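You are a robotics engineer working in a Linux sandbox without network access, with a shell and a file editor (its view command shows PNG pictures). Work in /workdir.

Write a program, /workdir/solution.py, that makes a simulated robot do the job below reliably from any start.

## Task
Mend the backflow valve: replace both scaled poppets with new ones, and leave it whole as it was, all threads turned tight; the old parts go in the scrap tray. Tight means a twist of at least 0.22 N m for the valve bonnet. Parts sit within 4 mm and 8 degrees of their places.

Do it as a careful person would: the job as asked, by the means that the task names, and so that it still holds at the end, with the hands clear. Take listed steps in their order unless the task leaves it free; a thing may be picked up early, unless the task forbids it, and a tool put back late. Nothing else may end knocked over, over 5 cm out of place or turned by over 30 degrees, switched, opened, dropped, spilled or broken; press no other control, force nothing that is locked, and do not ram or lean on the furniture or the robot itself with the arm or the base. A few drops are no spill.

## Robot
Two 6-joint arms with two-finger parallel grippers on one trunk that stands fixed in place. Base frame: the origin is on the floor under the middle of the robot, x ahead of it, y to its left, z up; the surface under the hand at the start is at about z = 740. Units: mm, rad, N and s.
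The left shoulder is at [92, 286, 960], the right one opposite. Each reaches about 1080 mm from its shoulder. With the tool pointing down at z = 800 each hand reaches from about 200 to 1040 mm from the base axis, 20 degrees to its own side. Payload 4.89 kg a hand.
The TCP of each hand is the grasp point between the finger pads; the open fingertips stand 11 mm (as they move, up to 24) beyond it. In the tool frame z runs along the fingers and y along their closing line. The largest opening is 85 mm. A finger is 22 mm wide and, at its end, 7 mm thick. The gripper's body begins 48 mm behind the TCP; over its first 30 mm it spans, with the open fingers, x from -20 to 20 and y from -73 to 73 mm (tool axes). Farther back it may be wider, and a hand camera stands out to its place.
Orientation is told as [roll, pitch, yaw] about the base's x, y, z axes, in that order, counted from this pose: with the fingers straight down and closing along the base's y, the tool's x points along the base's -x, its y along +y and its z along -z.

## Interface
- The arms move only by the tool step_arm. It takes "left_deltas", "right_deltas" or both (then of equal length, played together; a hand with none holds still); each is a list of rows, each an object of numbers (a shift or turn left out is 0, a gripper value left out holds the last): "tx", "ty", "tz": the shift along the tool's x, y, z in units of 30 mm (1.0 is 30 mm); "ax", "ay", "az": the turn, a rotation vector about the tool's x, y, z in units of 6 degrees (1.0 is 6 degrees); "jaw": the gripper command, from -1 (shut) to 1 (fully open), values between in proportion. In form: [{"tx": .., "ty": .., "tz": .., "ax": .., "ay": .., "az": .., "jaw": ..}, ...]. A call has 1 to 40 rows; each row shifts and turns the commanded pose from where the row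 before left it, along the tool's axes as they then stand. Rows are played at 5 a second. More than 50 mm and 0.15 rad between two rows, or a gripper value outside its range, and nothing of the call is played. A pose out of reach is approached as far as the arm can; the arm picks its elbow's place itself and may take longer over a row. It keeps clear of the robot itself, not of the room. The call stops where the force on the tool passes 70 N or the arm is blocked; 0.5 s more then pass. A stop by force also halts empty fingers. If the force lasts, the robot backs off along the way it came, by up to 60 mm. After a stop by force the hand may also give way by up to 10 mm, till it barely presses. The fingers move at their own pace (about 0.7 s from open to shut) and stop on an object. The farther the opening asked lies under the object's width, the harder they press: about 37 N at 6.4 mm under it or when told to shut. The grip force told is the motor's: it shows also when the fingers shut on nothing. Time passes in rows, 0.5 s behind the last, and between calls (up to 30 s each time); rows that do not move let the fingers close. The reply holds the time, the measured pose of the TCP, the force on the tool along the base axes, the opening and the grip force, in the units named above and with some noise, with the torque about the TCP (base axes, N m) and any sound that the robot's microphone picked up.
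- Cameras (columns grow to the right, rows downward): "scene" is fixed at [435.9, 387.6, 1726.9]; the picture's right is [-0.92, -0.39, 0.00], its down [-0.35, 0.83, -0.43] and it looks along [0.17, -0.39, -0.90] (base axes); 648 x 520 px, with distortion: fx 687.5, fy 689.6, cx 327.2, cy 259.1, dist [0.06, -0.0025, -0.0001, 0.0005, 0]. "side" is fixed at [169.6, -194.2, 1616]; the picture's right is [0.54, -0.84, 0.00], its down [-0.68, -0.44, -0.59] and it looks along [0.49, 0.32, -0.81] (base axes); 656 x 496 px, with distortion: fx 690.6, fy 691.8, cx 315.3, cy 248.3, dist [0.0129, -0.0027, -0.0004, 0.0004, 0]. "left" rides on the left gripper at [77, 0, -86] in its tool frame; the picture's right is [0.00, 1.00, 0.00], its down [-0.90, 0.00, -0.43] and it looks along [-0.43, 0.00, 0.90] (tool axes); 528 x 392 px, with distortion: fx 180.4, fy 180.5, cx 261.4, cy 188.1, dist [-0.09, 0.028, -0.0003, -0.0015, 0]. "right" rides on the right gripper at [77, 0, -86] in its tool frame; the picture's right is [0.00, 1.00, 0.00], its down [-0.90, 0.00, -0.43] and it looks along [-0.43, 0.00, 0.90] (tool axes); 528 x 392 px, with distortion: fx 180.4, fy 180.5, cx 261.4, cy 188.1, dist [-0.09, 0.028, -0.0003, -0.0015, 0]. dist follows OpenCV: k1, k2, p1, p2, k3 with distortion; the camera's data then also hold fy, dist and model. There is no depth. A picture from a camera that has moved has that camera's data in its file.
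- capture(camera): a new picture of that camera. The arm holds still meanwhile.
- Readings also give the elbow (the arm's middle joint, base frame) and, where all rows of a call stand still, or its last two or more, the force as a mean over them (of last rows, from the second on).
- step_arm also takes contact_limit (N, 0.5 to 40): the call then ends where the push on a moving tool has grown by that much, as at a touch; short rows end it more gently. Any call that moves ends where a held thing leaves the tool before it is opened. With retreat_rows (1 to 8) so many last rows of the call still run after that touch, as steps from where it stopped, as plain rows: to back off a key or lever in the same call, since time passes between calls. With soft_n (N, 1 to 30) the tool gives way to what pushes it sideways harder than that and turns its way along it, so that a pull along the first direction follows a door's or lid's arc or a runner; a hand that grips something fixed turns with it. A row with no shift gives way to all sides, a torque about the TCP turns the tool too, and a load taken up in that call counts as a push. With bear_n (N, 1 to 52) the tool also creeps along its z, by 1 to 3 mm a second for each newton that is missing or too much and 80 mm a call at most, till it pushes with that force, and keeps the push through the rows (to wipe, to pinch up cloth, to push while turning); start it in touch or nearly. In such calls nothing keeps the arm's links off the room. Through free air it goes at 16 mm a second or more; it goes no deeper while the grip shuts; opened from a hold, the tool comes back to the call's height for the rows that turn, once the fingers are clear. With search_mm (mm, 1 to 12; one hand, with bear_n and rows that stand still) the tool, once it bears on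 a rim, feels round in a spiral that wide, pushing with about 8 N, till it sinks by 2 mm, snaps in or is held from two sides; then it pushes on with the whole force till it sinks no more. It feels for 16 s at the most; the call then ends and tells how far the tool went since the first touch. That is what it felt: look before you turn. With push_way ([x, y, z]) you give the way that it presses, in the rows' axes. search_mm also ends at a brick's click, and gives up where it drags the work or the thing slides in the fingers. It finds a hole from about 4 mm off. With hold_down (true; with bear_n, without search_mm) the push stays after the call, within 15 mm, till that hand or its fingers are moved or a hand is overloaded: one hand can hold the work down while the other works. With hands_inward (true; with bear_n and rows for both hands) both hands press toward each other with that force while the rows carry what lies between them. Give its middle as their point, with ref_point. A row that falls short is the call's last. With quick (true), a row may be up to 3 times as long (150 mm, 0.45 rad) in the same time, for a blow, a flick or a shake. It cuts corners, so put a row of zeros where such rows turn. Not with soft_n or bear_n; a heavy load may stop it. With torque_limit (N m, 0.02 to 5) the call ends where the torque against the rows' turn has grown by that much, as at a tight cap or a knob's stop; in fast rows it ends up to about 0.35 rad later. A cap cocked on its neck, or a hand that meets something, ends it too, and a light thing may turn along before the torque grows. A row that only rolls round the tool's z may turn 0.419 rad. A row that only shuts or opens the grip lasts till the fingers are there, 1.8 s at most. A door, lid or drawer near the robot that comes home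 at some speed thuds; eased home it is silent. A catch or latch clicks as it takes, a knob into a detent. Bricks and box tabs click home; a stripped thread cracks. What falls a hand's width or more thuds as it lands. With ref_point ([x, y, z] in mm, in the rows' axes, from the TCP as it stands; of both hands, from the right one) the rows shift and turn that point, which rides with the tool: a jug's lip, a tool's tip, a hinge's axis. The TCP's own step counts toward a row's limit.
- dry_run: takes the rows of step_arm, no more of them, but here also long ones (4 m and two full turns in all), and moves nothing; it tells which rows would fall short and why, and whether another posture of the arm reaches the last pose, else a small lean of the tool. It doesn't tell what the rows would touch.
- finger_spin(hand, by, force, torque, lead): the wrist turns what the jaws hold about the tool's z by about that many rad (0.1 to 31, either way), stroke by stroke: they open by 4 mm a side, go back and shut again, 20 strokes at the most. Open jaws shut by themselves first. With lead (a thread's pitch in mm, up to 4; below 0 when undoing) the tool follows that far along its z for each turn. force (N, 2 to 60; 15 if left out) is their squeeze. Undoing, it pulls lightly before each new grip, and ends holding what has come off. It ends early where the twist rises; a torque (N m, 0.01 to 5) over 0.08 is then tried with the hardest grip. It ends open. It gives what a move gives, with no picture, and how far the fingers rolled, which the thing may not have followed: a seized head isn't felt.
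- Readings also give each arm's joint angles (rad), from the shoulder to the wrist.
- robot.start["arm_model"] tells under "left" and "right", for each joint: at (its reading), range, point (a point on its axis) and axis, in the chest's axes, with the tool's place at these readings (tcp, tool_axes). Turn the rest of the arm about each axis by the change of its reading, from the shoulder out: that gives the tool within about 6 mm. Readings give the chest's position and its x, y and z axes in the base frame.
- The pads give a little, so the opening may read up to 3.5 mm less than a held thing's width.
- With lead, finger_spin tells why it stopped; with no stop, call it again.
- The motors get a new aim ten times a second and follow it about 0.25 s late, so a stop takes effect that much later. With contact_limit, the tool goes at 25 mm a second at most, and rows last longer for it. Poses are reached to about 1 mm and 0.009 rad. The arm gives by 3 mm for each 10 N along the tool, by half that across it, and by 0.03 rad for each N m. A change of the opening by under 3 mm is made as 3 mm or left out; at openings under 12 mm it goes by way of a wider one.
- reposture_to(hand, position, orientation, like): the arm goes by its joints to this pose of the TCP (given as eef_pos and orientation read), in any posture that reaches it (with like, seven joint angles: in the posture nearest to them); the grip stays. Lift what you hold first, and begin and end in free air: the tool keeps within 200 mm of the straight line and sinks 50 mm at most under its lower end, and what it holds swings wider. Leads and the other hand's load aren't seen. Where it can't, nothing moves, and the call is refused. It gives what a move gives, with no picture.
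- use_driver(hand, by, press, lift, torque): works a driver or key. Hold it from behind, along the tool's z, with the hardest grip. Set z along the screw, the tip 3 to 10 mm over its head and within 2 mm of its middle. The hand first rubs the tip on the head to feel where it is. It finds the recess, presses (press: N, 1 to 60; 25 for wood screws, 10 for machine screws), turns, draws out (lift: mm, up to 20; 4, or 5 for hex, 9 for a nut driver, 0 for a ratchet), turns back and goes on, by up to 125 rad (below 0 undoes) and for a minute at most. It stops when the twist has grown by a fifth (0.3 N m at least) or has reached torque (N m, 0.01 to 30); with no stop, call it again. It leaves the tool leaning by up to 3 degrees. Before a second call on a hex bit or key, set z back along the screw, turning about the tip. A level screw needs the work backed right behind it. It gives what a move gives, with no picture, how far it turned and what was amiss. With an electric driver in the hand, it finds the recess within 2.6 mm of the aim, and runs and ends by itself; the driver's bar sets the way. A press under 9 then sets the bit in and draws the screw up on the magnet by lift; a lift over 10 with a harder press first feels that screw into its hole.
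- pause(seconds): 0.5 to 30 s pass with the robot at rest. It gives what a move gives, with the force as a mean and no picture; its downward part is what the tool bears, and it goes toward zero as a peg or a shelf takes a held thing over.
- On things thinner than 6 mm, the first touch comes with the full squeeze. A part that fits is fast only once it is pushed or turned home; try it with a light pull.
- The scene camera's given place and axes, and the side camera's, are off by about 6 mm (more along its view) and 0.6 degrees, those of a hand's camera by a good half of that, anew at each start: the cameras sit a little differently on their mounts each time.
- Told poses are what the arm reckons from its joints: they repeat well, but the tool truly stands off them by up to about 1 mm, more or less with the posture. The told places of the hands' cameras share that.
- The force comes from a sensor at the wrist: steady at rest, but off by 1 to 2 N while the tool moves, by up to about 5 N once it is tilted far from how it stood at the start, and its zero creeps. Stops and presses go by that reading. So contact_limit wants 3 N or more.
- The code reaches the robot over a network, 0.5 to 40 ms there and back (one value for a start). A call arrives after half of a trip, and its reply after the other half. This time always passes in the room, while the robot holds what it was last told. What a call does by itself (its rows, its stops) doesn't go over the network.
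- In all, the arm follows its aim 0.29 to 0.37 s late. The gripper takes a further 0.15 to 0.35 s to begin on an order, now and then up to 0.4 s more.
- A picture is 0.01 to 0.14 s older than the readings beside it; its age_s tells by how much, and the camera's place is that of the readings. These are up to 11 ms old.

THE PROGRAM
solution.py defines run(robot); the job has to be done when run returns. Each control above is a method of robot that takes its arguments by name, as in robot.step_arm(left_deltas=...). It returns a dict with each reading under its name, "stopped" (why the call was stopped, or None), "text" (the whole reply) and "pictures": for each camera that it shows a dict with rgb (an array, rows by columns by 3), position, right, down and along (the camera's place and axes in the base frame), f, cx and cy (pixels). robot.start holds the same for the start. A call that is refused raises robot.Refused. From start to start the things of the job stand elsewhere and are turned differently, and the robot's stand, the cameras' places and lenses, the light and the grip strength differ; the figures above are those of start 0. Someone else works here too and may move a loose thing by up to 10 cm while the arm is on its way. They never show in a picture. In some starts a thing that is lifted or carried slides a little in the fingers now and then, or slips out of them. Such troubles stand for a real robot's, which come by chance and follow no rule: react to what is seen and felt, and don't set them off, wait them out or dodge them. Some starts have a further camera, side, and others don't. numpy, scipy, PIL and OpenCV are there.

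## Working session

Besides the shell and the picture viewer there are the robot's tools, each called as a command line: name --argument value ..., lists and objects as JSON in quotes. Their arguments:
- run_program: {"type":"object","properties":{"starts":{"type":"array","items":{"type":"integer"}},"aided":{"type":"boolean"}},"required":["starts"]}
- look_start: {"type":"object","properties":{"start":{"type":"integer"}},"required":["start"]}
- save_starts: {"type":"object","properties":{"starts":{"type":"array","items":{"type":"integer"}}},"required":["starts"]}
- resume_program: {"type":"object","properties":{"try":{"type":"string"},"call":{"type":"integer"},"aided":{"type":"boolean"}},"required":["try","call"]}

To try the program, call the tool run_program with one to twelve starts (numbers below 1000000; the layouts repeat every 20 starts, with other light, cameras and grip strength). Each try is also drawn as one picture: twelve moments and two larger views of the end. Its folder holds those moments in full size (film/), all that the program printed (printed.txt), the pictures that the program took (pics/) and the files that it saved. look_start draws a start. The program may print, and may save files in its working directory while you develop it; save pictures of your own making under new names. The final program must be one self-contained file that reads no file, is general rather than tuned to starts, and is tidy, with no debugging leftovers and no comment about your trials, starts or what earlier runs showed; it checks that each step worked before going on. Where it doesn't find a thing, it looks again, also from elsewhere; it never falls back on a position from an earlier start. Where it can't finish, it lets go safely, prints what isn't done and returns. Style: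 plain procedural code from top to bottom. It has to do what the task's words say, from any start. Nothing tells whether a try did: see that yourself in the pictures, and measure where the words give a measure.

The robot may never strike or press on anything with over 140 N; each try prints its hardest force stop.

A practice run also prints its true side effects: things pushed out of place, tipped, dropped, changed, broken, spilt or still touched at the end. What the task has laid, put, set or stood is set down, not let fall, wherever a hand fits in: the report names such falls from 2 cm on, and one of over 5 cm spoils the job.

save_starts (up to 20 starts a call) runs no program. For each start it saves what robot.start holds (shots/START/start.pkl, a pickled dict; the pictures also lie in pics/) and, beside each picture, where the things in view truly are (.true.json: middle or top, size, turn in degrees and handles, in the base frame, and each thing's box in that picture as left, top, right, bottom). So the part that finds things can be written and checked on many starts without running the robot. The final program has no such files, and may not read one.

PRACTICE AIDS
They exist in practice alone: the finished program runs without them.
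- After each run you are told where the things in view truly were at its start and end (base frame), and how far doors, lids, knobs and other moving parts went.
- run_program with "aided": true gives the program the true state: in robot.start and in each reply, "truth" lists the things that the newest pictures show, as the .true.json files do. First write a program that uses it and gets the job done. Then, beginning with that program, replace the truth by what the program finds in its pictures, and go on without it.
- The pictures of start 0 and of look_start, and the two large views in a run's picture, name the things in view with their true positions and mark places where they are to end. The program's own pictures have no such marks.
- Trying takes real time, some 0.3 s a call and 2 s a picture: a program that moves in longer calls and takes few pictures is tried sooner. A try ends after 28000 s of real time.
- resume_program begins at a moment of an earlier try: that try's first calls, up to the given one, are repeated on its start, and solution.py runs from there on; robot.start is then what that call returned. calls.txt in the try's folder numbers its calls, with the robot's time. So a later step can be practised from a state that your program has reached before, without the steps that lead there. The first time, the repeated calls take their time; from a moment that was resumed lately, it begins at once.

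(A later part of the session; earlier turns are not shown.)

View /workdir/tmp/g.png

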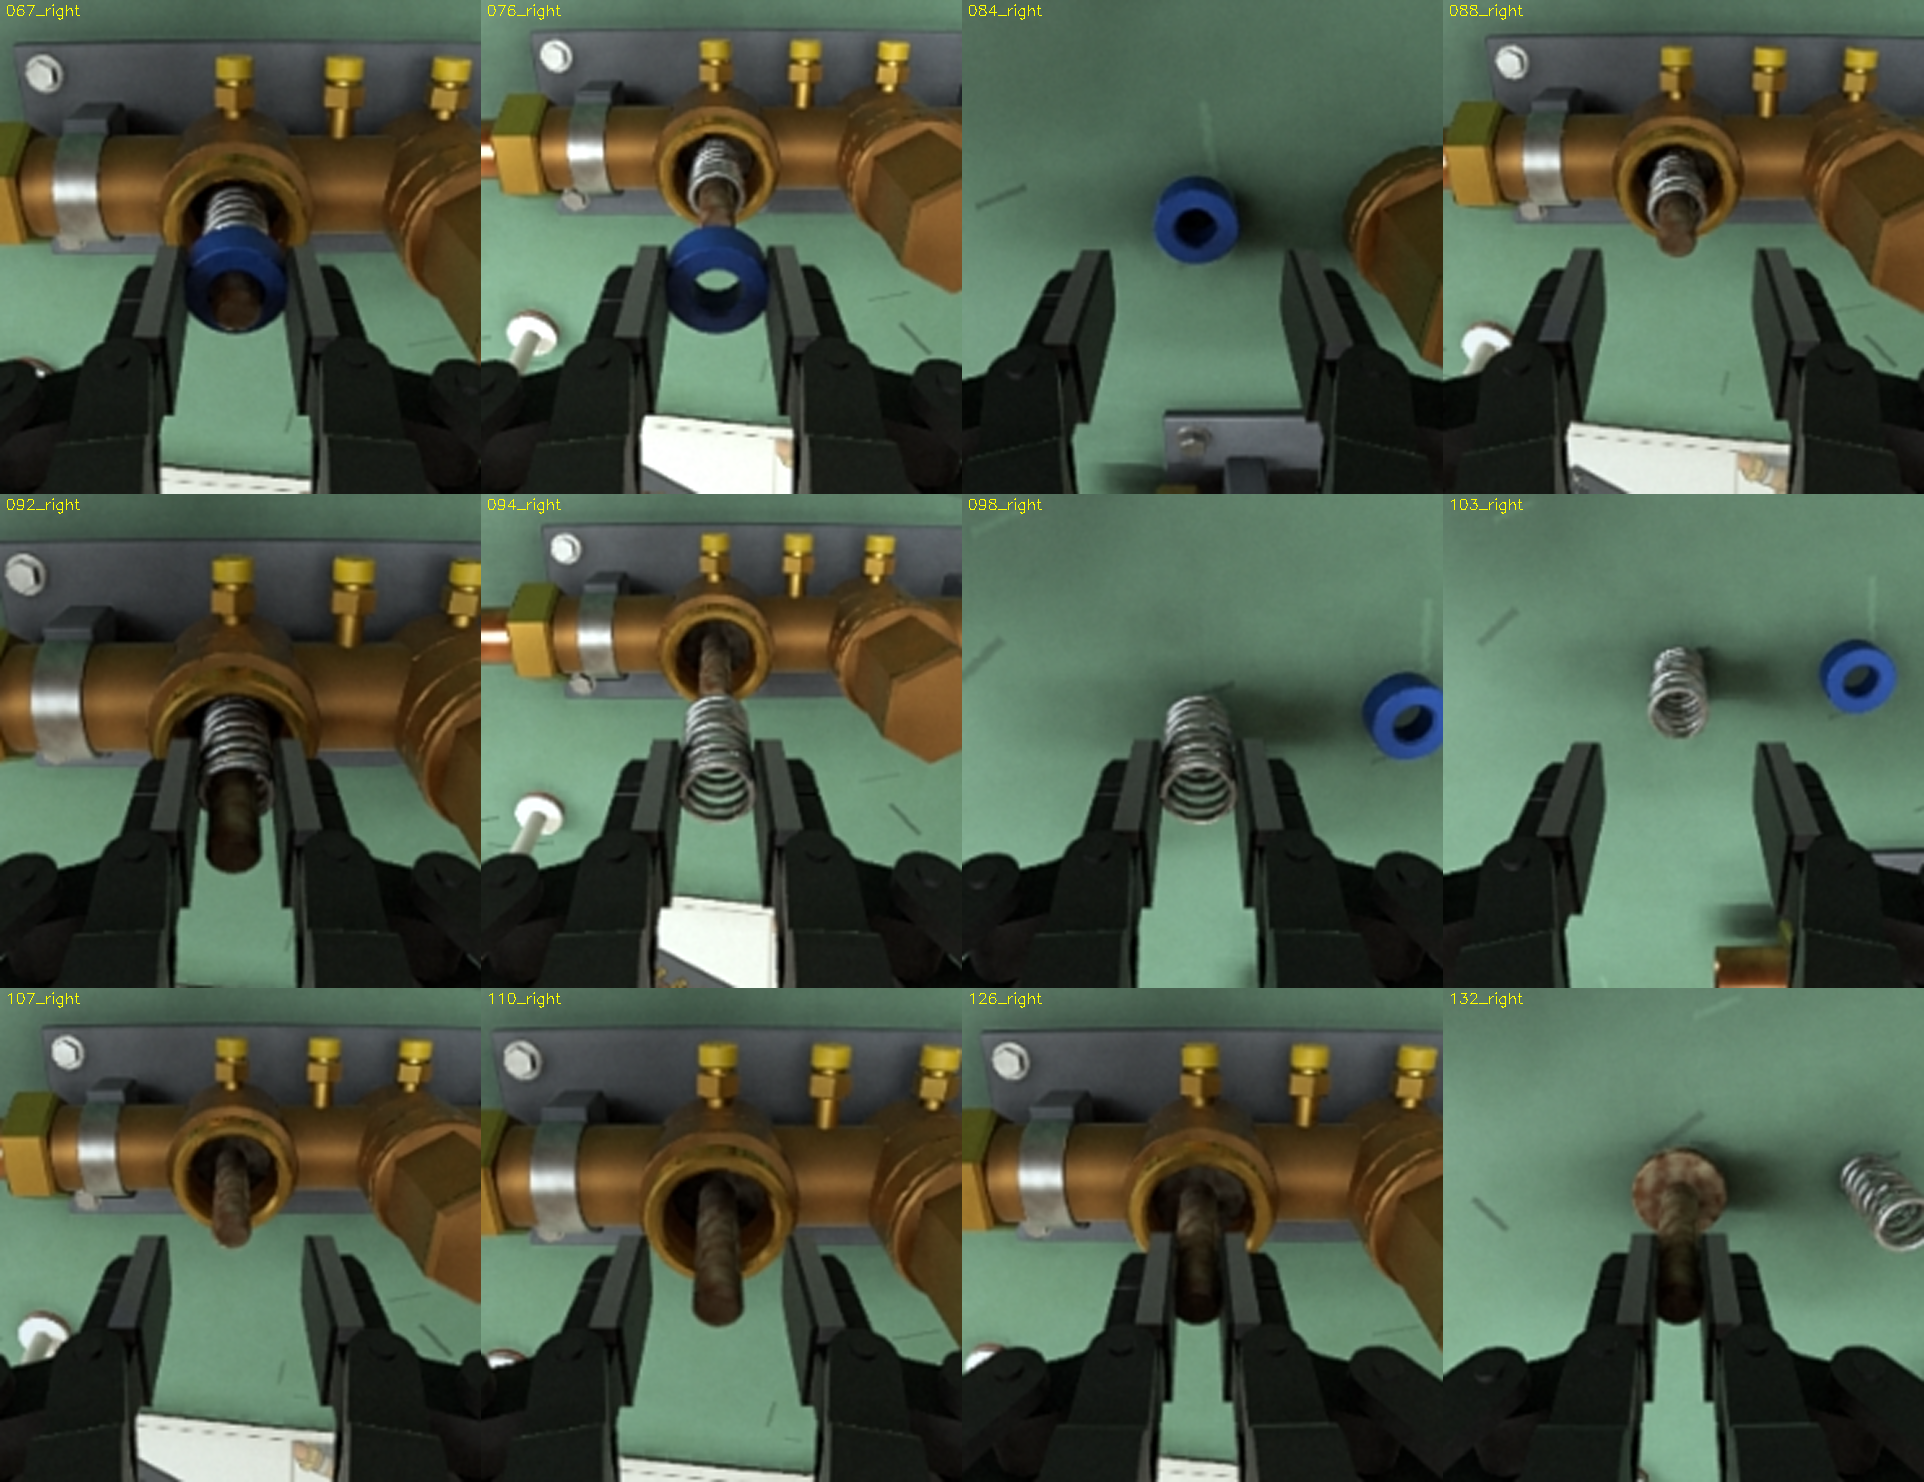

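View /workdir/tmp/g2.png

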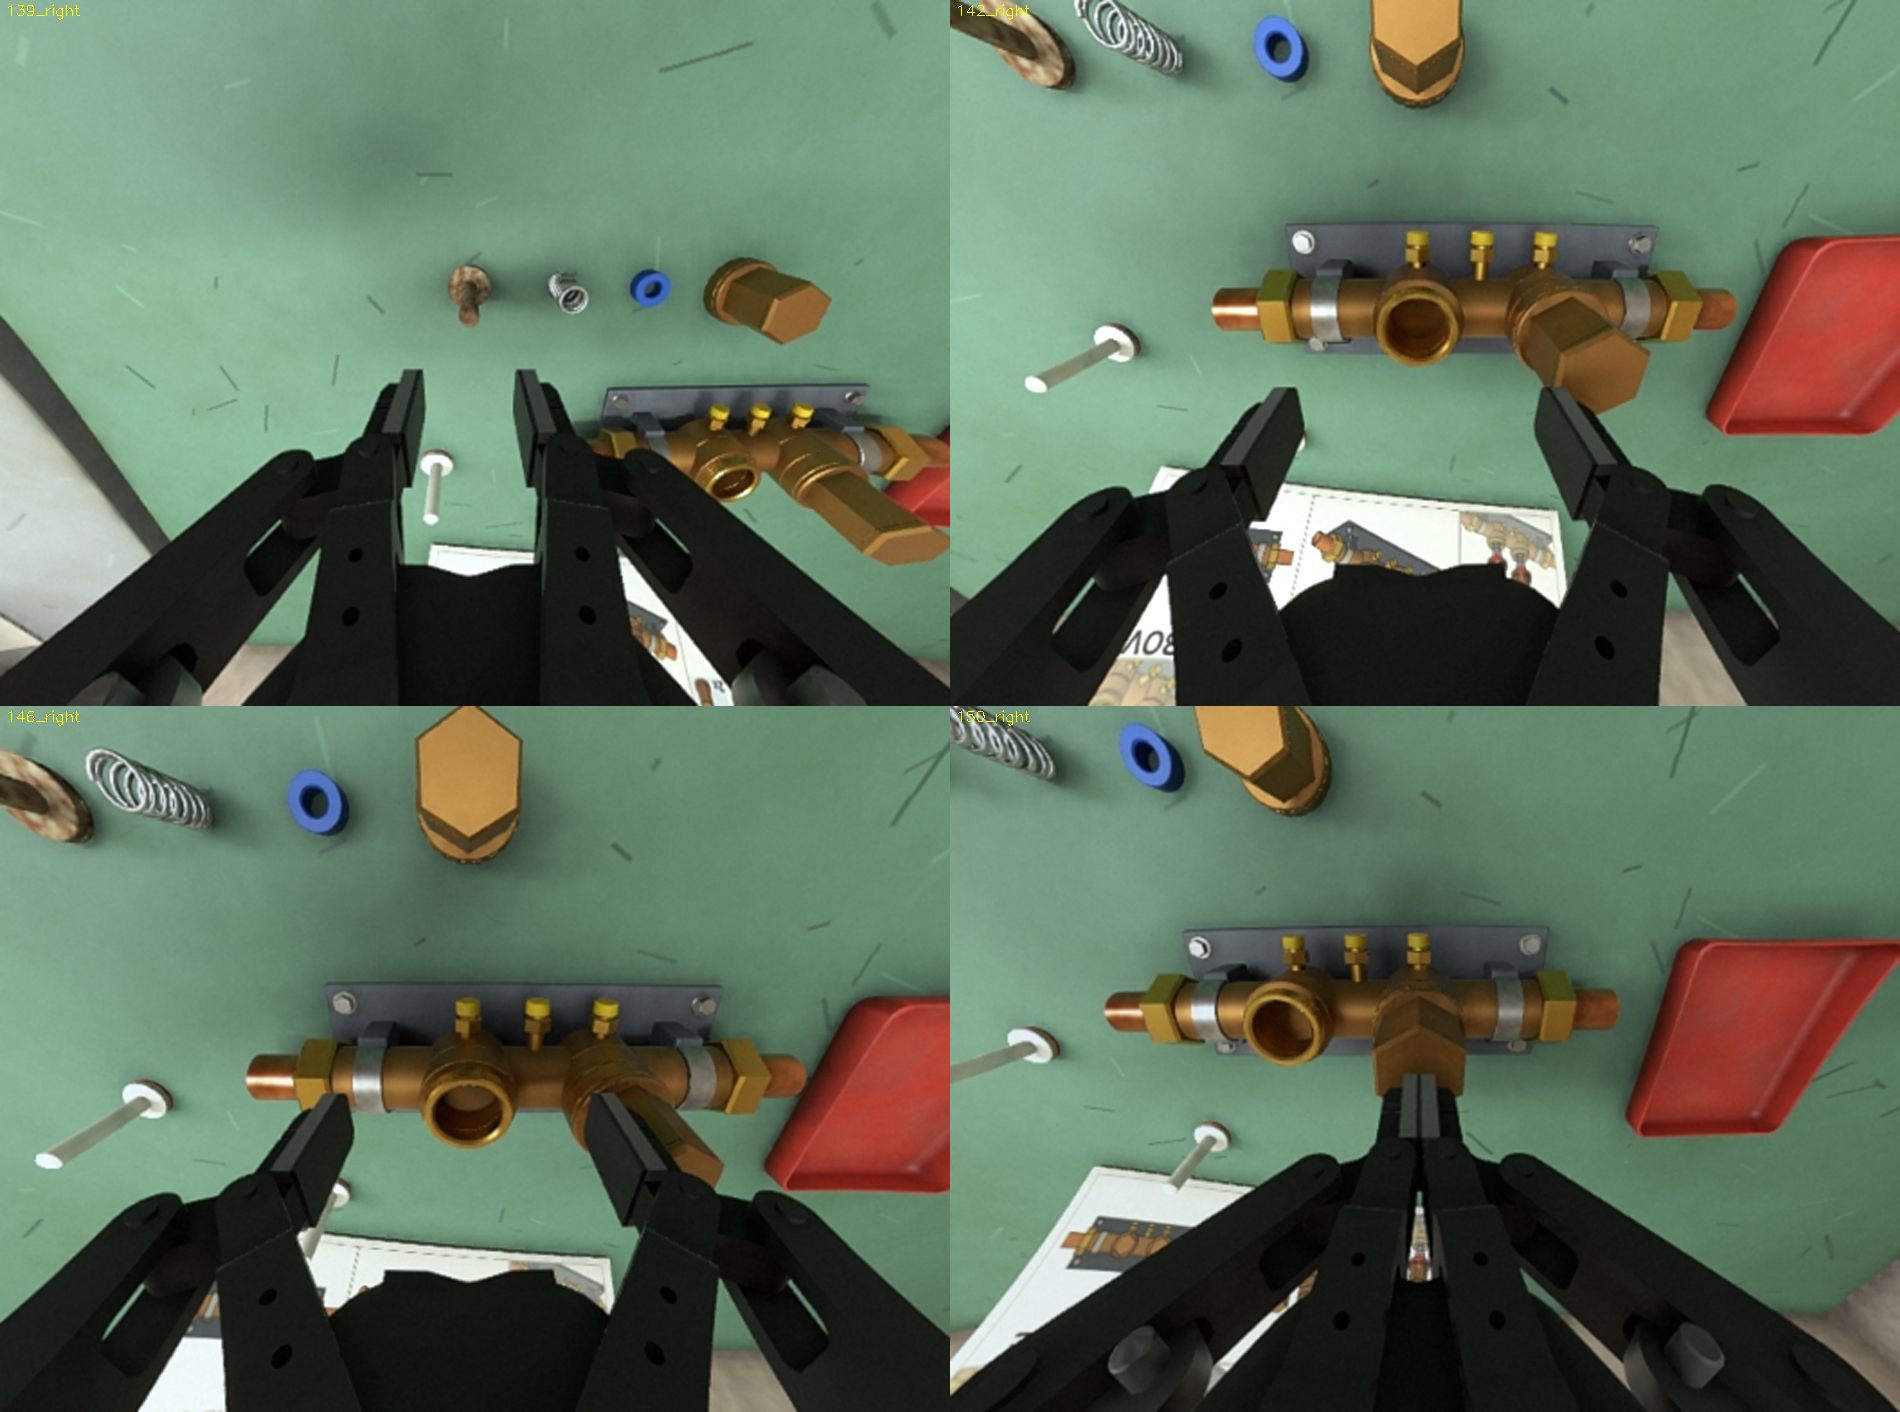

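```bash
cd /workdir; cat > tmp/base.py <<'E'
import numpy as np, cv2, pickle
from scipy.spatial.transform import Rotation as Rot

R0 = np.diag([-1.0, 1.0, -1.0])
S = {'aim': {}, 'n': 0}

def note(r):
    S['r'] = r
    return r

def pose(h):
    r = S['r']
    return np.array(r[h + '_eef_pos'], float), Rot.from_euler('xyz', r[h + '_orientation']).as_matrix() @ R0

def down(yaw, pitch=0.0):
    return (Rot.from_euler('z', yaw) * Rot.from_euler('y', pitch)).as_matrix() @ R0

def rows_to(p, R, p1, R1, step=45.0, turn=0.14):
    rv = Rot.from_matrix(R.T @ R1).as_rotvec()
    n = max(1, int(np.ceil(max(np.linalg.norm(p1 - p) / step, np.linalg.norm(rv) / turn))))
    rows = []
    for i in range(n):
        Ri = R @ Rot.from_rotvec(rv * i / n).as_matrix()
        t = Ri.T @ (p1 - p) / n / 30
        a = rv / n / np.radians(6)
        rows.append(dict(tx=t[0], ty=t[1], tz=t[2], ax=a[0], ay=a[1], az=a[2]))
    return [{k: float(v) for k, v in r.items()} for r in rows]

def show(tag, h):
    r = S['r']
    t = [l for l in r['text'].split('\n') if not l.startswith(('left_', 'right_', 'chest', 'clock')) and 'joints allow' not in l]
    print(tag, r['clock'], 'p', r[h + '_eef_pos'], 'o', r[h + '_orientation'], 'F', r[h + '_contact_force'], 'T', r[h + '_torque'], 'w', r[h + '_grip_width'], 'g', r[h + '_grasp_force'], '|', ' / '.join(t).replace('the commanded pose now lies on', '..').replace('the force on the tool changed by as much as was asked', 'touch')[:150])

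def move(h, p1, R1=None, step=45.0, jaw=None, tag='mv', **kw):
    p, R = S['aim'].get(h) or pose(h)
    p1 = np.array(p1, float); R1 = R if R1 is None else R1
    rows = rows_to(p, R, p1, R1, step)
    if jaw is not None:
        rows[0]['jaw'] = jaw / 42.5 - 1
    while rows:
        note(S['robot'].step_arm(**{h + '_deltas': rows[:40]}, **kw))
        rows = rows[40:]
        if S['r']['stopped']: break
    S['aim'][h] = (p1, R1)
    if S['r']['stopped']:
        u = (p1 - p) / np.linalg.norm(p1 - p)
        S['aim'][h] = (p + u * (u @ (pose(h)[0] - p)), R1)
    show(tag, h)
    return S['r']['stopped']

def twist(h, ang, dz=0.0, per=0.41, **kw):
    n = int(np.ceil(abs(ang) / per))
    p, R = S['aim'][h]
    note(S['robot'].step_arm(**{h + '_deltas': [dict(az=float(-ang / n / np.radians(6)), tz=float(-dz / n / 30))] * n}, **kw))
    if S['r']['stopped']:
        y = S['r'][h + '_orientation'][2]
        S['aim'][h] = (np.array([p[0], p[1], pose(h)[0][2]]), down(y))
    else:
        S['aim'][h] = (p + [0, 0, dz], Rot.from_euler('z', ang).as_matrix() @ R)
    show('tw %.2f' % ang, h)
    return S['r']['stopped']

def grip(h, w):
    note(S['robot'].step_arm(**{h + '_deltas': [{'jaw': w / 42.5 - 1}]}))
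    show('grip %s' % w, h)

def snap(c, name=None):
    r = S['robot'].capture(camera=c)
    S['n'] += 1
    pickle.dump({'pic': r['pictures'][c], 'state': {k: v for k, v in S['r'].items() if k not in ('pictures',)}, 'truth': r.get('truth'), 'cam': c}, open('s%03d%s.pkl' % (S['n'], '_' + name if name else ''), 'wb'))
    if 'truth' in r:
        print('   {%d' % S['n'], '; '.join('%s %s %s/%s' % (t['name'].split()[-1][:4] if t['name'] != 'scaled poppet' else 'old', ','.join(str(int(v)) for v in t['centre']), int(t['yaw']), t['tilt']) for t in r['truth'] if t['name'] in S.get('log', ('valve bonnet',))))
    return r
E
cat > tmp/e4.py <<'E'

def run(robot):
    S['robot'] = robot
    note(robot.start)
    h = 'left'
    move('right', [450, -400, 1100], down(0))
    b = np.array([595., 114, 860])
    move(h, b + [0, -39, 130], down(0)); snap(h, 'cal')
    move(h, b + [0, -39, 35], down(0)); snap(h, 'cal')
    for a in (1.57, 1.3, -4.44, -1.3, 2.87):
        twist(h, a); snap(h, 'cal')
    move(h, b + [0, 0, 35], down(0), jaw=58); snap(h, 'cal')
    for d in ([0.3, 0, 0], [0.6, 0, 0], [0.9, 0, 0], [0.9, 0.3, 0], [0.9, 0.6, 0], [0.6, 0.3, 0], [0, 0, 0], [0, 0, -5], [0, 0, -10], [0, 0, -5], [0, 0, 0]):
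        move(h, b + [0, 0, 35] + np.array(d), down(0), tag='small %s' % d)
    note(robot.pause(seconds=1)); show('pause', h)
    twist(h, -2 * np.pi / 3)
    move(h, b + [0, 0, -8], contact_limit=10)
    grip(h, 0)
    for i in range(4):
        twist(h, 0.03); snap(h)
    twist(h, 4 * np.pi / 3 - 0.12, dz=1.33); snap(h)
    for i in range(4):
        grip(h, 56)
        twist(h, -4 * np.pi / 3)
        grip(h, 0)
        twist(h, 4 * np.pi / 3, dz=1.33); snap(h)
        p = S['aim'][h][0]
        st = move(h, p + [0, 0, 4], step=1.0, contact_limit=8)
        snap(h)
        if not st: break
        move(h, p)
    move(h, b + [0, 0, 60]); snap(h)
    twist(h, 0.5)
    move(h, b + [0, 0, 10], contact_limit=8); snap(h)
    move(h, b + [0, 0, -10], step=2, contact_limit=6); snap(h)
    for i in range(7):
        st = twist(h, -4 * np.pi / 3, dz=-1.33, torque_limit=0.3); snap(h)
        if st: break
        grip(h, 56)
        twist(h, 4 * np.pi / 3)
        grip(h, 0)
    for i in range(8):
        twist(h, -0.02); snap(h)
        if abs(S['r'][h + '_torque'][2]) > 0.6: break
    grip(h, 56)
    move(h, b + [0, 0, 60]); snap(h)
E
cat tmp/base.py tmp/e4.py > solution.py
```

```text
(no output)
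```

run_program --starts '[0]' --aided true

```text
start 0: the program ran to its end; ended at 148 s after 120 calls; force stops 0; side effects: none; picture: runs/005_start0/film.png
truly, at the start (base frame, mm): poppet middle [733.0, -85.0, 774.0], turned 117.0 degrees; poppet middle [635.0, -213.0, 774.0], turned 69.0 degrees; valve bonnet middle [595.0, 114.0, 831.0], turned -90.0 degrees; valve bonnet middle [595.0, 36.0, 831.0], turned -90.0 degrees; scrap top [635.0, 375.0, 744.0], turned -90.0 degrees; scrap tray middle [635.0, 375.0, 752.0], turned -90.0 degrees; leaflet middle [903.0, -35.0, 873.0], turned -99.0 degrees
truly, at the end (base frame, mm): poppet middle [733.0, -85.0, 774.0], turned 117.0 degrees; poppet middle [635.0, -213.0, 774.0], turned 69.0 degrees; valve bonnet middle [595.0, 114.0, 831.0], turned 166.0 degrees; valve bonnet middle [595.0, 36.0, 831.0], turned -90.0 degrees; scrap top [635.0, 375.0, 744.0], turned -90.0 degrees; scrap tray middle [635.0, 375.0, 752.0], turned -90.0 degrees; leaflet middle [903.0, -35.0, 873.0], turned -99.0 degrees
 [596.0, 116.4, 856.4] o [0.0, 0.004, -1.773] F [0.1, 5.7, 0.2] T [0.34, 0.1, 0.04] w 39.2 g 37.5 | 
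   {28 bonn 595,114,833 168/0; bonn 595,36,831 -90/0
grip 56 125.6 p [596.0, 116.4, 856.4] o [0.0, 0.004, -1.778] F [0.4, -0.9, -0.4] T [0.12, 0.03, -0.01] w 56.2 g 0.0 | 
tw 4.19 128.5 p [595.9, 113.7, 856.2] o [0.002, 0.007, 2.414] F [-0.2, 0.1, 0.4] T [-0.02, -0.02, -0.01] w 56.2 g 0.0 | 
grip 0 129.9 p [596.4, 114.3, 856.3] o [-0.002, 0.007, 2.414] F [1.7, 2.2, 0.5] T [-0.02, 0.04, -0.01] w 39.2 g 36.1 | 
tw -4.19 132.8 p [595.9, 116.5, 855.2] o [0.0, 0.005, -1.775] F [-1.3, 8.5, 0.0] T [0.23, 0.0, 0.05] w 39.2 g 36.3 | 
   {29 bonn 595,114,832 -72/0; bonn 595,36,831 -90/0
grip 56 134.7 p [595.9, 116.6, 855.2] o [0.0, 0.003, -1.78] F [-0.4, -0.4, -1.2] T [0.04, -0.05, 0.0] w 57.0 g 0.0 | 
tw 4.19 137.5 p [596.2, 113.9, 855.2] o [0.002, 0.009, 2.418] F [-1.0, -0.4, -0.7] T [0.05, -0.15, 0.0] w 57.0 g 0.0 | 
grip 0 139.0 p [596.6, 114.3, 855.3] o [0.0, 0.009, 2.418] F [0.1, 1.3, 0.1] T [0.11, -0.19, 0.0] w 39.2 g 36.7 | 
tw -4.19 140.9 p [594.8, 114.9, 854.6] o [-0.004, 0.007, 0.311] F [0.1, 1.1, -0.2] T [-0.25, 0.07, -0.38] w 38.9 g 37.0 | stopped in row 8 (left hand): the torque grew by the amount asked; the commanded pose is now the measured one
   {30 bonn 595,114,831 168/0; bonn 595,36,831 -90/0
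tw -0.02 141.8 p [594.8, 114.9, 854.7] o [-0.003, 0.007, 0.34] F [-0.1, -0.7, -0.2] T [0.05, -0.01, 0.26] w 38.9 g 36.3 | 
   {31 bonn 595,114,831 169/0; bonn 595,36,831 -90/0
tw -0.02 142.7 p [594.8, 114.9, 854.7] o [-0.004, 0.007, 0.327] F [-0.6, -0.2, -0.1] T [-0.01, -0.07, 0.38] w 38.9 g 36.8 | 
   {32 bonn 595,114,831 169/0; bonn 595,36,831 -90/0
tw -0.02 143.5 p [594.8, 114.9, 854.7] o [-0.003, 0.007, 0.302] F [-0.8, -0.9, -0.6] T [0.11, -0.09, 0.39] w 38.9 g 36.9 | 
   {33 bonn 595,114,831 167/0; bonn 595,36,831 -90/0
tw -0.02 144.4 p [594.8, 114.9, 854.7] o [-0.004, 0.007, 0.285] F [-0.5, -0.6, -0.5] T [0.07, -0.07, 0.41] w 38.9 g 36.8 | 
   {34 bonn 595,114,831 166/0; bonn 595,36,831 -90/0
tw -0.02 145.2 p [594.9, 115.0, 854.7] o [-0.004, 0.007, 0.281] F [-0.2, -1.1, -0.4] T [0.08, -0.03, 0.95] w 39.2 g 37.0 | 
   {35 bonn 595,114,831 166/0; bonn 595,36,831 -90/0
grip 56 146.5 p [594.9, 114.9, 854.7] o [-0.004, 0.007, 0.255] F [-0.2, -0.6, -0.1] T [0.08, -0.04, -0.01] w 57.0 g 0.0 | 
mv 147.6 p [595.0, 115.0, 919.9] o [-0.004, 0.007, 0.255] F [0.2, -0.7, -0.8] T [0.08, 0.04, -0.03] w 57.0 g 0.1 | 
   {36 bonn 595,114,831 166/0; bonn 595,36,831 -90/0
```

```bash
cd /workdir; cat runs/005_start0/printed.txt | sed 's/bonn 595,36,831 -90\/0//' | cut -c1-260
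```

```text
mv 2.5 p [449.4, -399.8, 1100.0] o [0.002, 0.002, 0.0] F [0.4, -0.2, 0.2] T [0.03, 0.08, 0.0] w 85.1 g 0.0 | 
mv 4.7 p [594.5, 74.6, 989.9] o [0.004, 0.002, 0.003] F [0.9, 0.8, -0.6] T [-0.14, 0.12, 0.01] w 85.1 g 0.0 | 
   {1 bonn 595,114,831 -90/0; 
mv 6.0 p [595.4, 75.7, 894.9] o [0.0, 0.0, 0.003] F [0.0, -0.1, 0.0] T [0.0, 0.0, 0.01] w 85.1 g 0.1 | 
   {2 bonn 595,114,831 -90/0; 
tw 1.57 7.4 p [595.4, 75.8, 894.9] o [0.002, 0.0, 1.572] F [-0.1, -0.6, 0.1] T [0.1, -0.02, 0.0] w 85.1 g 0.1 | 
   {3 bonn 595,114,831 -90/0; 
tw 1.30 8.9 p [595.3, 75.8, 894.9] o [0.002, -0.002, 2.705] F [0.1, -0.4, 0.0] T [0.04, 0.02, 0.02] w 85.1 g 0.2 | left hand out of reach, approached as far as the arm can: row 4 (row 4: joint 6 at its end (1 is at the shoulder); short by 1.0 mm and 0.175 rad)
   {4 bonn 595,114,831 -90/0; 
tw -4.44 11.8 p [595.3, 75.6, 895.1] o [-0.002, -0.004, -1.738] F [-0.5, 0.2, 0.2] T [-0.04, -0.08, 0.02] w 85.1 g 0.1 | 
   {5 bonn 595,114,831 -90/0; 
tw -1.30 13.2 p [595.3, 75.6, 895.2] o [0.005, -0.002, -3.044] F [0.0, -0.2, -0.9] T [0.03, -0.02, -0.01] w 85.1 g 0.0 | 
   {6 bonn 595,114,831 -90/0; 
tw 2.87 15.5 p [595.3, 75.6, 895.3] o [0.0, 0.0, -0.166] F [0.5, -0.5, 0.0] T [0.05, 0.07, 0.0] w 85.1 g 0.0 | 
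   {7 bonn 595,114,831 -90/0; 
mv 17.0 p [601.8, 114.6, 895.2] o [0.0, 0.0, -0.166] F [0.2, -0.6, -0.8] T [0.07, 0.02, 0.0] w 58.5 g 0.1 | 
   {8 bonn 595,114,831 -90/0; 
small [0.3, 0, 0] 17.9 p [602.5, 114.7, 895.2] o [0.0, 0.0, -0.166] F [-0.3, -0.2, -0.5] T [0.0, -0.05, -0.01] w 58.5 g 0.1 | 
small [0.6, 0, 0] 18.7 p [602.5, 114.7, 895.2] o [0.0, 0.0, -0.166] F [0.0, -0.5, -0.2] T [0.05, -0.01, 0.0] w 58.5 g 0.0 | 
small [0.9, 0, 0] 19.6 p [602.5, 114.7, 895.2] o [0.0, 0.0, -0.166] F [0.0, -0.5, -0.4] T [0.05, -0.01, 0.0] w 58.5 g 0.1 | 
small [0.9, 0.3, 0] 20.4 p [602.5, 114.7, 895.2] o [0.0, 0.0, -0.166] F [-0.1, -0.1, -0.1] T [-0.01, -0.02, 0.0] w 58.5 g 0.1 | 
small [0.9, 0.6, 0] 21.3 p [602.5, 114.7, 895.2] o [0.0, 0.0, -0.166] F [-0.1, -0.2, -0.3] T [0.01, -0.02, 0.0] w 58.5 g 0.1 | 
small [0.6, 0.3, 0] 22.1 p [602.5, 114.7, 895.2] o [0.0, 0.0, -0.166] F [0.0, -0.1, -0.2] T [-0.01, -0.01, 0.0] w 58.5 g 0.0 | 
small [0, 0, 0] 23.0 p [602.0, 114.4, 895.3] o [0.0, 0.0, -0.166] F [0.0, 0.3, -0.3] T [-0.05, -0.02, 0.0] w 58.5 g 0.1 | 
small [0, 0, -5] 23.8 p [602.0, 114.3, 889.9] o [0.0, 0.0, -0.166] F [0.5, -0.1, -0.3] T [0.0, 0.07, 0.01] w 58.5 g 0.1 | 
small [0, 0, -10] 24.7 p [601.9, 114.3, 884.7] o [0.0, 0.0, -0.166] F [-0.8, -1.0, -0.6] T [0.12, -0.11, 0.02] w 58.5 g 0.1 | 
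small [0, 0, -5] 25.5 p [601.8, 114.3, 889.8] o [0.0, 0.0, -0.166] F [-0.2, 0.4, -0.4] T [-0.06, -0.02, -0.01] w 58.5 g 0.0 | 
small [0, 0, 0] 26.4 p [601.7, 114.2, 895.1] o [0.0, 0.0, -0.166] F [0.4, -0.2, -0.5] T [0.0, 0.06, -0.02] w 58.5 g 0.0 | 
pause 27.9 p [601.6, 114.2, 894.9] o [0.0, 0.0, -0.166] F [0.4, -0.1, -0.3] T [0.0, 0.05, -0.02] w 58.5 g 0.0 | 
tw -2.09 29.7 p [601.8, 114.1, 895.1] o [-0.002, -0.002, -2.262] F [0.3, -0.2, -0.6] T [0.01, 0.03, -0.02] w 58.5 g 0.1 | 
mv 32.1 p [601.8, 114.1, 852.1] o [-0.002, -0.002, -2.259] F [-0.3, -0.1, -0.5] T [-0.01, -0.06, 0.01] w 58.5 g 0.0 | 
grip 0 34.2 p [597.8, 117.7, 853.4] o [-0.012, 0.002, -2.253] F [-13.7, 11.7, 6.2] T [0.25, 0.0, 0.32] w 42.2 g 35.8 | 
tw 0.03 35.1 p [598.0, 118.2, 853.5] o [-0.012, 0.002, -2.229] F [-15.8, 12.7, 6.7] T [0.18, -0.02, 0.2] w 41.4 g 34.6 | 
   {9 bonn 595,114,831 -90/0; 
tw 0.03 35.9 p [598.5, 118.6, 853.5] o [-0.012, 0.002, -2.203] F [-13.4, 12.7, 5.9] T [0.22, -0.03, 0.11] w 40.7 g 32.4 | 
   {10 bonn 595,114,831 -90/0; 
tw 0.03 36.8 p [598.8, 119.1, 853.6] o [-0.014, 0.002, -2.175] F [-14.6, 16.5, 5.9] T [0.2, 0.0, 0.03] w 40.3 g 30.5 | 
   {11 bonn 595,114,831 -90/0; 
tw 0.03 38.5 p [598.6, 119.8, 853.6] o [-0.012, 0.004, -2.14] F [-12.6, 17.0, 7.8] T [0.14, 0.07, -0.02] w 39.6 g 35.1 | 
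   {12 bonn 595,114,831 -90/0; 
tw 4.07 41.1 p [596.8, 112.3, 854.1] o [0.01, 0.01, 1.922] F [-16.9, -4.7, 5.1] T [-0.26, -0.14, -0.01] w 38.9 g 33.1 | 
   {13 bonn 595,114,832 140/0; 
grip 56 42.8 p [597.5, 112.7, 853.9] o [0.01, 0.01, 1.923] F [0.0, -0.3, -0.6] T [0.01, -0.01, 0.0] w 57.0 g 0.1 | 
tw -4.19 45.6 p [602.2, 114.2, 853.2] o [-0.002, -0.002, -2.264] F [-0.1, -0.1, -0.1] T [0.02, -0.01, 0.01] w 57.0 g 0.0 | 
grip 0 47.8 p [598.0, 117.6, 854.6] o [-0.012, -0.002, -2.269] F [-15.1, 11.7, 6.6] T [0.11, 0.3, -0.03] w 44.4 g 36.7 | 
tw 4.19 50.6 p [594.4, 119.3, 856.2] o [0.008, -0.012, 1.915] F [-25.7, 17.7, 11.1] T [0.25, 0.08, -0.16] w 38.9 g 36.6 | 
   {14 bonn 595,114,834 20/0; 
mv 52.2 p [594.3, 119.2, 856.2] o [0.009, -0.014, 1.92] F [-0.6, 0.7, 0.4] T [-0.04, 0.09, -0.01] w 38.9 g 36.9 | stopped in row 4 (left hand): touch; .. the row's line, as far along as the tool got
   {15 bonn 595,114,834 20/0; 
mv 53.1 p [594.3, 119.2, 856.2] o [0.009, -0.014, 1.92] F [-0.7, 0.8, 4.6] T [-0.01, 0.13, -0.01] w 38.9 g 36.9 | 
grip 56 54.8 p [594.3, 119.2, 856.1] o [0.009, -0.014, 1.92] F [0.8, 0.0, -0.3] T [0.0, 0.11, -0.01] w 57.0 g 0.0 | 
tw -4.19 57.6 p [594.7, 118.9, 854.0] o [-0.018, 0.0, -2.27] F [-0.4, -0.4, -0.4] T [0.04, -0.04, -0.01] w 57.0 g 0.1 | 
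grip 0 59.5 p [597.0, 116.6, 854.6] o [-0.009, -0.002, -2.271] F [6.2, -7.5, -0.2] T [-0.07, -0.33, 0.02] w 38.9 g 36.7 | 
tw 4.19 62.4 p [596.3, 113.6, 856.1] o [0.0, 0.009, 1.911] F [5.5, -16.6, 0.5] T [-0.29, -0.42, -0.05] w 38.9 g 36.1 | 
   {16 bonn 595,114,835 -101/0; 
mv 64.0 p [596.4, 113.6, 856.1] o [0.0, 0.007, 1.914] F [0.5, -1.0, 0.1] T [0.13, 0.03, -0.02] w 38.9 g 36.9 | stopped in row 4 (left hand): touch; .. the row's line, as far along as the tool got
   {17 bonn 595,114,835 -101/0; 
mv 64.9 p [596.4, 113.6, 856.1] o [0.0, 0.007, 1.914] F [0.2, -1.0, 0.3] T [0.09, 0.03, -0.03] w 38.9 g 36.9 | 
grip 56 66.2 p [596.4, 113.6, 856.1] o [0.0, 0.007, 1.914] F [0.1, -0.7, 0.3] T [0.08, 0.03, -0.01] w 56.2 g 0.0 | 
tw -4.19 69.0 p [596.4, 113.5, 856.0] o [0.007, 0.0, -2.276] F [-0.3, -0.9, 0.0] T [0.11, -0.05, -0.01] w 57.0 g 0.0 | 
grip 0 70.5 p [594.8, 114.4, 855.9] o [0.0, -0.003, -2.276] F [-3.2, 2.2, 0.6] T [0.13, 0.06, -0.01] w 38.9 g 36.7 | 
tw 4.19 73.3 p [595.3, 116.1, 857.4] o [0.0, -0.003, 1.918] F [-0.8, 6.5, 0.6] T [0.2, 0.11, -0.05] w 38.9 g 37.0 | 
   {18 bonn 595,114,836 140/0; 
mv 75.0 p [595.3, 116.1, 857.4] o [0.0, -0.004, 1.923] F [-1.2, 3.0, 0.2] T [0.25, 0.08, -0.03] w 38.9 g 36.9 | stopped in row 4 (left hand): touch; .. the row's line, as far along as the tool got
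   {19 bonn 595,114,836 140/0; 
mv 75.9 p [595.3, 116.1, 857.4] o [0.0, -0.004, 1.923] F [-2.8, 5.6, 1.1] T [0.23, 0.06, 0.05] w 38.9 g 36.8 | 
grip 56 77.6 p [595.3, 116.2, 857.4] o [0.0, -0.004, 1.925] F [-0.1, -0.4, -0.3] T [0.04, 0.0, 0.0] w 56.2 g 0.1 | 
tw -4.19 80.4 p [596.2, 113.6, 857.2] o [0.004, -0.007, -2.278] F [0.0, 0.0, -0.8] T [-0.02, 0.02, -0.01] w 57.0 g 0.1 | 
grip 0 82.5 p [595.4, 114.7, 857.0] o [0.0, -0.005, -2.276] F [-0.8, 2.6, -0.1] T [0.15, 0.35, 0.0] w 38.9 g 37.0 | 
tw 4.19 85.4 p [595.7, 115.4, 857.8] o [0.003, -0.002, 1.914] F [-2.9, 5.9, -0.1] T [0.25, 0.07, -0.03] w 38.9 g 36.4 | 
   {20 bonn 595,114,837 19/0; 
mv 86.8 p [596.0, 115.5, 860.0] o [0.005, 0.0, 1.916] F [-1.0, 1.5, -5.1] T [-0.03, -0.09, -0.02] w 38.9 g 36.1 | 
   {21 bonn 595,114,839 20/0; 
mv 87.9 p [596.0, 115.0, 919.6] o [0.005, 0.008, 1.915] F [-0.2, -0.4, -3.3] T [0.05, -0.02, -0.02] w 38.9 g 36.7 | 
   {22 bonn 595,113,899 19/1; 
tw 0.50 89.0 p [596.4, 114.5, 919.5] o [0.005, 0.008, 2.412] F [-0.1, 0.6, -3.7] T [-0.09, -0.02, -0.01] w 38.9 g 36.6 | 
mv 91.6 p [595.7, 114.5, 869.9] o [0.005, 0.009, 2.409] F [0.2, -0.8, -3.4] T [0.11, 0.02, 0.0] w 38.9 g 36.7 | 
   {23 bonn 596,113,849 48/1; 
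mv 93.7 p [595.9, 114.4, 860.5] o [0.005, 0.004, 2.41] F [0.1, -0.2, -3.9] T [0.05, 0.03, 0.0] w 38.9 g 36.2 | stopped in row 8 (left hand): touch; .. the row's line, as far along as the tool got
   {24 bonn 596,113,840 48/0; 
tw -4.19 96.5 p [595.8, 114.8, 858.9] o [-0.004, -0.003, -1.773] F [-1.5, 2.4, -3.4] T [0.12, -0.05, 0.0] w 38.9 g 37.2 | 
   {25 bonn 595,114,838 168/1; 
grip 56 97.8 p [596.5, 113.8, 859.3] o [0.002, -0.01, -1.773] F [-0.5, -0.4, -0.5] T [0.04, -0.07, 0.0] w 57.0 g 0.1 | 
tw 4.19 100.7 p [596.6, 113.8, 859.6] o [0.004, 0.01, 2.414] F [-0.6, 0.1, -0.5] T [-0.04, -0.09, -0.01] w 57.0 g 0.1 | 
grip 0 102.8 p [597.0, 114.3, 859.8] o [0.002, 0.01, 2.414] F [2.7, 1.7, 1.5] T [0.07, -0.17, -0.02] w 38.9 g 36.6 | 
tw -4.19 105.7 p [596.0, 116.7, 858.7] o [0.0, 0.007, -1.778] F [-0.7, 8.0, 0.9] T [0.51, -0.11, 0.04] w 38.9 g 36.8 | 
   {26 bonn 595,114,836 -72/0; 
grip 56 107.4 p [596.0, 116.7, 858.7] o [0.0, 0.007, -1.778] F [-0.3, -0.7, -0.7] T [0.08, -0.06, 0.0] w 57.0 g 0.0 | 
tw 4.19 110.3 p [596.2, 113.9, 858.4] o [0.005, 0.007, 2.414] F [0.3, -0.2, -0.3] T [0.01, 0.05, -0.01] w 57.0 g 0.1 | 
grip 0 111.7 p [596.7, 114.4, 858.6] o [0.001, 0.007, 2.414] F [0.8, 1.3, -0.6] T [0.13, -0.14, -0.01] w 38.9 g 36.7 | 
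tw -4.19 114.7 p [595.9, 116.2, 857.1] o [0.002, 0.005, -1.777] F [-1.8, 6.5, 0.4] T [0.36, -0.26, 0.04] w 38.9 g 36.7 | 
   {27 bonn 595,114,834 48/0; 
grip 56 116.3 p [595.9, 116.3, 857.1] o [0.002, 0.005, -1.782] F [-0.6, -0.7, -0.3] T [0.07, -0.09, 0.0] w 56.2 g 0.0 | 
tw 4.19 119.2 p [595.9, 113.9, 857.2] o [0.001, 0.007, 2.416] F [-0.1, -0.8, -0.5] T [0.09, -0.03, 0.0] w 56.2 g 0.0 | 
grip 0 121.1 p [596.3, 114.5, 857.5] o [0.0, 0.007, 2.416] F [2.5, 0.5, -0.4] T [0.19, -0.27, -0.01] w 39.2 g 36.8 | 
tw -4.19 124.0 p [596.0, 116.4, 856.4] o [0.0, 0.004, -1.773] F [0.1, 5.7, 0.2] T [0.34, 0.1, 0.04] w 39.2 g 37.5 | 
   {28 bonn 595,114,833 168/0; 
grip 56 125.6 p [596.0, 116.4, 856.4] o [0.0, 0.004, -1.778] F [0.4, -0.9, -0.4] T [0.12, 0.03, -0.01] w 56.2 g 0.0 | 
tw 4.19 128.5 p [595.9, 113.7, 856.2] o [0.002, 0.007, 2.414] F [-0.2, 0.1, 0.4] T [-0.02, -0.02, -0.01] w 56.2 g 0.0 | 
grip 0 129.9 p [596.4, 114.3, 856.3] o [-0.002, 0.007, 2.414] F [1.7, 2.2, 0.5] T [-0.02, 0.04, -0.01] w 39.2 g 36.1 | 
tw -4.19 132.8 p [595.9, 116.5, 855.2] o [0.0, 0.005, -1.775] F [-1.3, 8.5, 0.0] T [0.23, 0.0, 0.05] w 39.2 g 36.3 | 
   {29 bonn 595,114,832 -72/0; 
grip 56 134.7 p [595.9, 116.6, 855.2] o [0.0, 0.003, -1.78] F [-0.4, -0.4, -1.2] T [0.04, -0.05, 0.0] w 57.0 g 0.0 | 
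tw 4.19 137.5 p [596.2, 113.9, 855.2] o [0.002, 0.009, 2.418] F [-1.0, -0.4, -0.7] T [0.05, -0.15, 0.0] w 57.0 g 0.0 | 
grip 0 139.0 p [596.6, 114.3, 855.3] o [0.0, 0.009, 2.418] F [0.1, 1.3, 0.1] T [0.11, -0.19, 0.0] w 39.2 g 36.7 | 
tw -4.19 140.9 p [594.8, 114.9, 854.6] o [-0.004, 0.007, 0.311] F [0.1, 1.1, -0.2] T [-0.25, 0.07, -0.38] w 38.9 g 37.0 | stopped in row 8 (left hand): the torque grew by the amount asked; the commanded pose is now the measured one
   {30 bonn 595,114,831 168/0; 
tw -0.02 141.8 p [594.8, 114.9, 854.7] o [-0.003, 0.007, 0.34] F [-0.1, -0.7, -0.2] T [0.05, -0.01, 0.26] w 38.9 g 36.3 | 
   {31 bonn 595,114,831 169/0; 
tw -0.02 142.7 p [594.8, 114.9, 854.7] o [-0.004, 0.007, 0.327] F [-0.6, -0.2, -0.1] T [-0.01, -0.07, 0.38] w 38.9 g 36.8 | 
   {32 bonn 595,114,831 169/0; 
tw -0.02 143.5 p [594.8, 114.9, 854.7] o [-0.003, 0.007, 0.302] F [-0.8, -0.9, -0.6] T [0.11, -0.09, 0.39] w 38.9 g 36.9 | 
   {33 bonn 595,114,831 167/0; 
tw -0.02 144.4 p [594.8, 114.9, 854.7] o [-0.004, 0.007, 0.285] F [-0.5, -0.6, -0.5] T [0.07, -0.07, 0.41] w 38.9 g 36.8 | 
   {34 bonn 595,114,831 166/0; 
tw -0.02 145.2 p [594.9, 115.0, 854.7] o [-0.004, 0.007, 0.281] F [-0.2, -1.1, -0.4] T [0.08, -0.03, 0.95] w 39.2 g 37.0 | 
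   {35 bonn 595,114,831 166/0; 
grip 56 146.5 p [594.9, 114.9, 854.7] o [-0.004, 0.007, 0.255] F [-0.2, -0.6, -0.1] T [0.08, -0.04, -0.01] w 57.0 g 0.0 | 
mv 147.6 p [595.0, 115.0, 919.9] o [-0.004, 0.007, 0.255] F [0.2, -0.7, -0.8] T [0.08, 0.04, -0.03] w 57.0 g 0.1 | 
   {36 bonn 595,114,831 166/0; 
```

```bash
cd /workdir; cat > tmp/e5.py <<'E'

def settle(h, p, R):
    for i in range(6):
        q, Q = pose(h)
        e = p - q
        if np.abs(e[:2]).max() < 0.25: break
        S['aim'].pop(h, None)
        move(h, p, R, tag=' settle')
    S['aim'][h] = (np.array(p, float), R)

def run(robot):
    S['robot'] = robot
    note(robot.start)
    h = 'left'
    move('right', [450, -400, 1100], down(0))
    b = np.array([595., 36, 860])
    move(h, b + [0, 0, 35], down(0), jaw=56)
    settle(h, b + [0, 0, 35], down(0))
    move(h, b + [0, 0, -8], down(0))
    settle(h, b + [0, 0, -8], down(0))
    grip(h, 0)
    for a in [0.01] * 5 + [0.03] * 4 + [0.08] * 5 + [0.2] * 2:
        twist(h, a)
    snap(h)
    for a in [-0.2] * 2 + [-0.08] * 5 + [-0.03] * 4 + [-0.015] * 6:
        twist(h, a)
        if S['r'][h + '_torque'][2] > 0.8: break
    snap(h)
    grip(h, 56); grip(h, 0)
    twist(h, 1.0)
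    twist(h, -2.0, per=0.1, torque_limit=0.2)
    snap(h)
    twist(h, -0.5, per=0.02, torque_limit=0.6)
    snap(h)
    for a in [-0.02] * 20:
        twist(h, a)
        if 'crack' in S['r']['text']: break
    snap(h)
    grip(h, 60)
    move(h, b + [0, 0, 60]); snap(h)
E
cat tmp/base.py tmp/e5.py > solution.py
```

```text
(no output)
```

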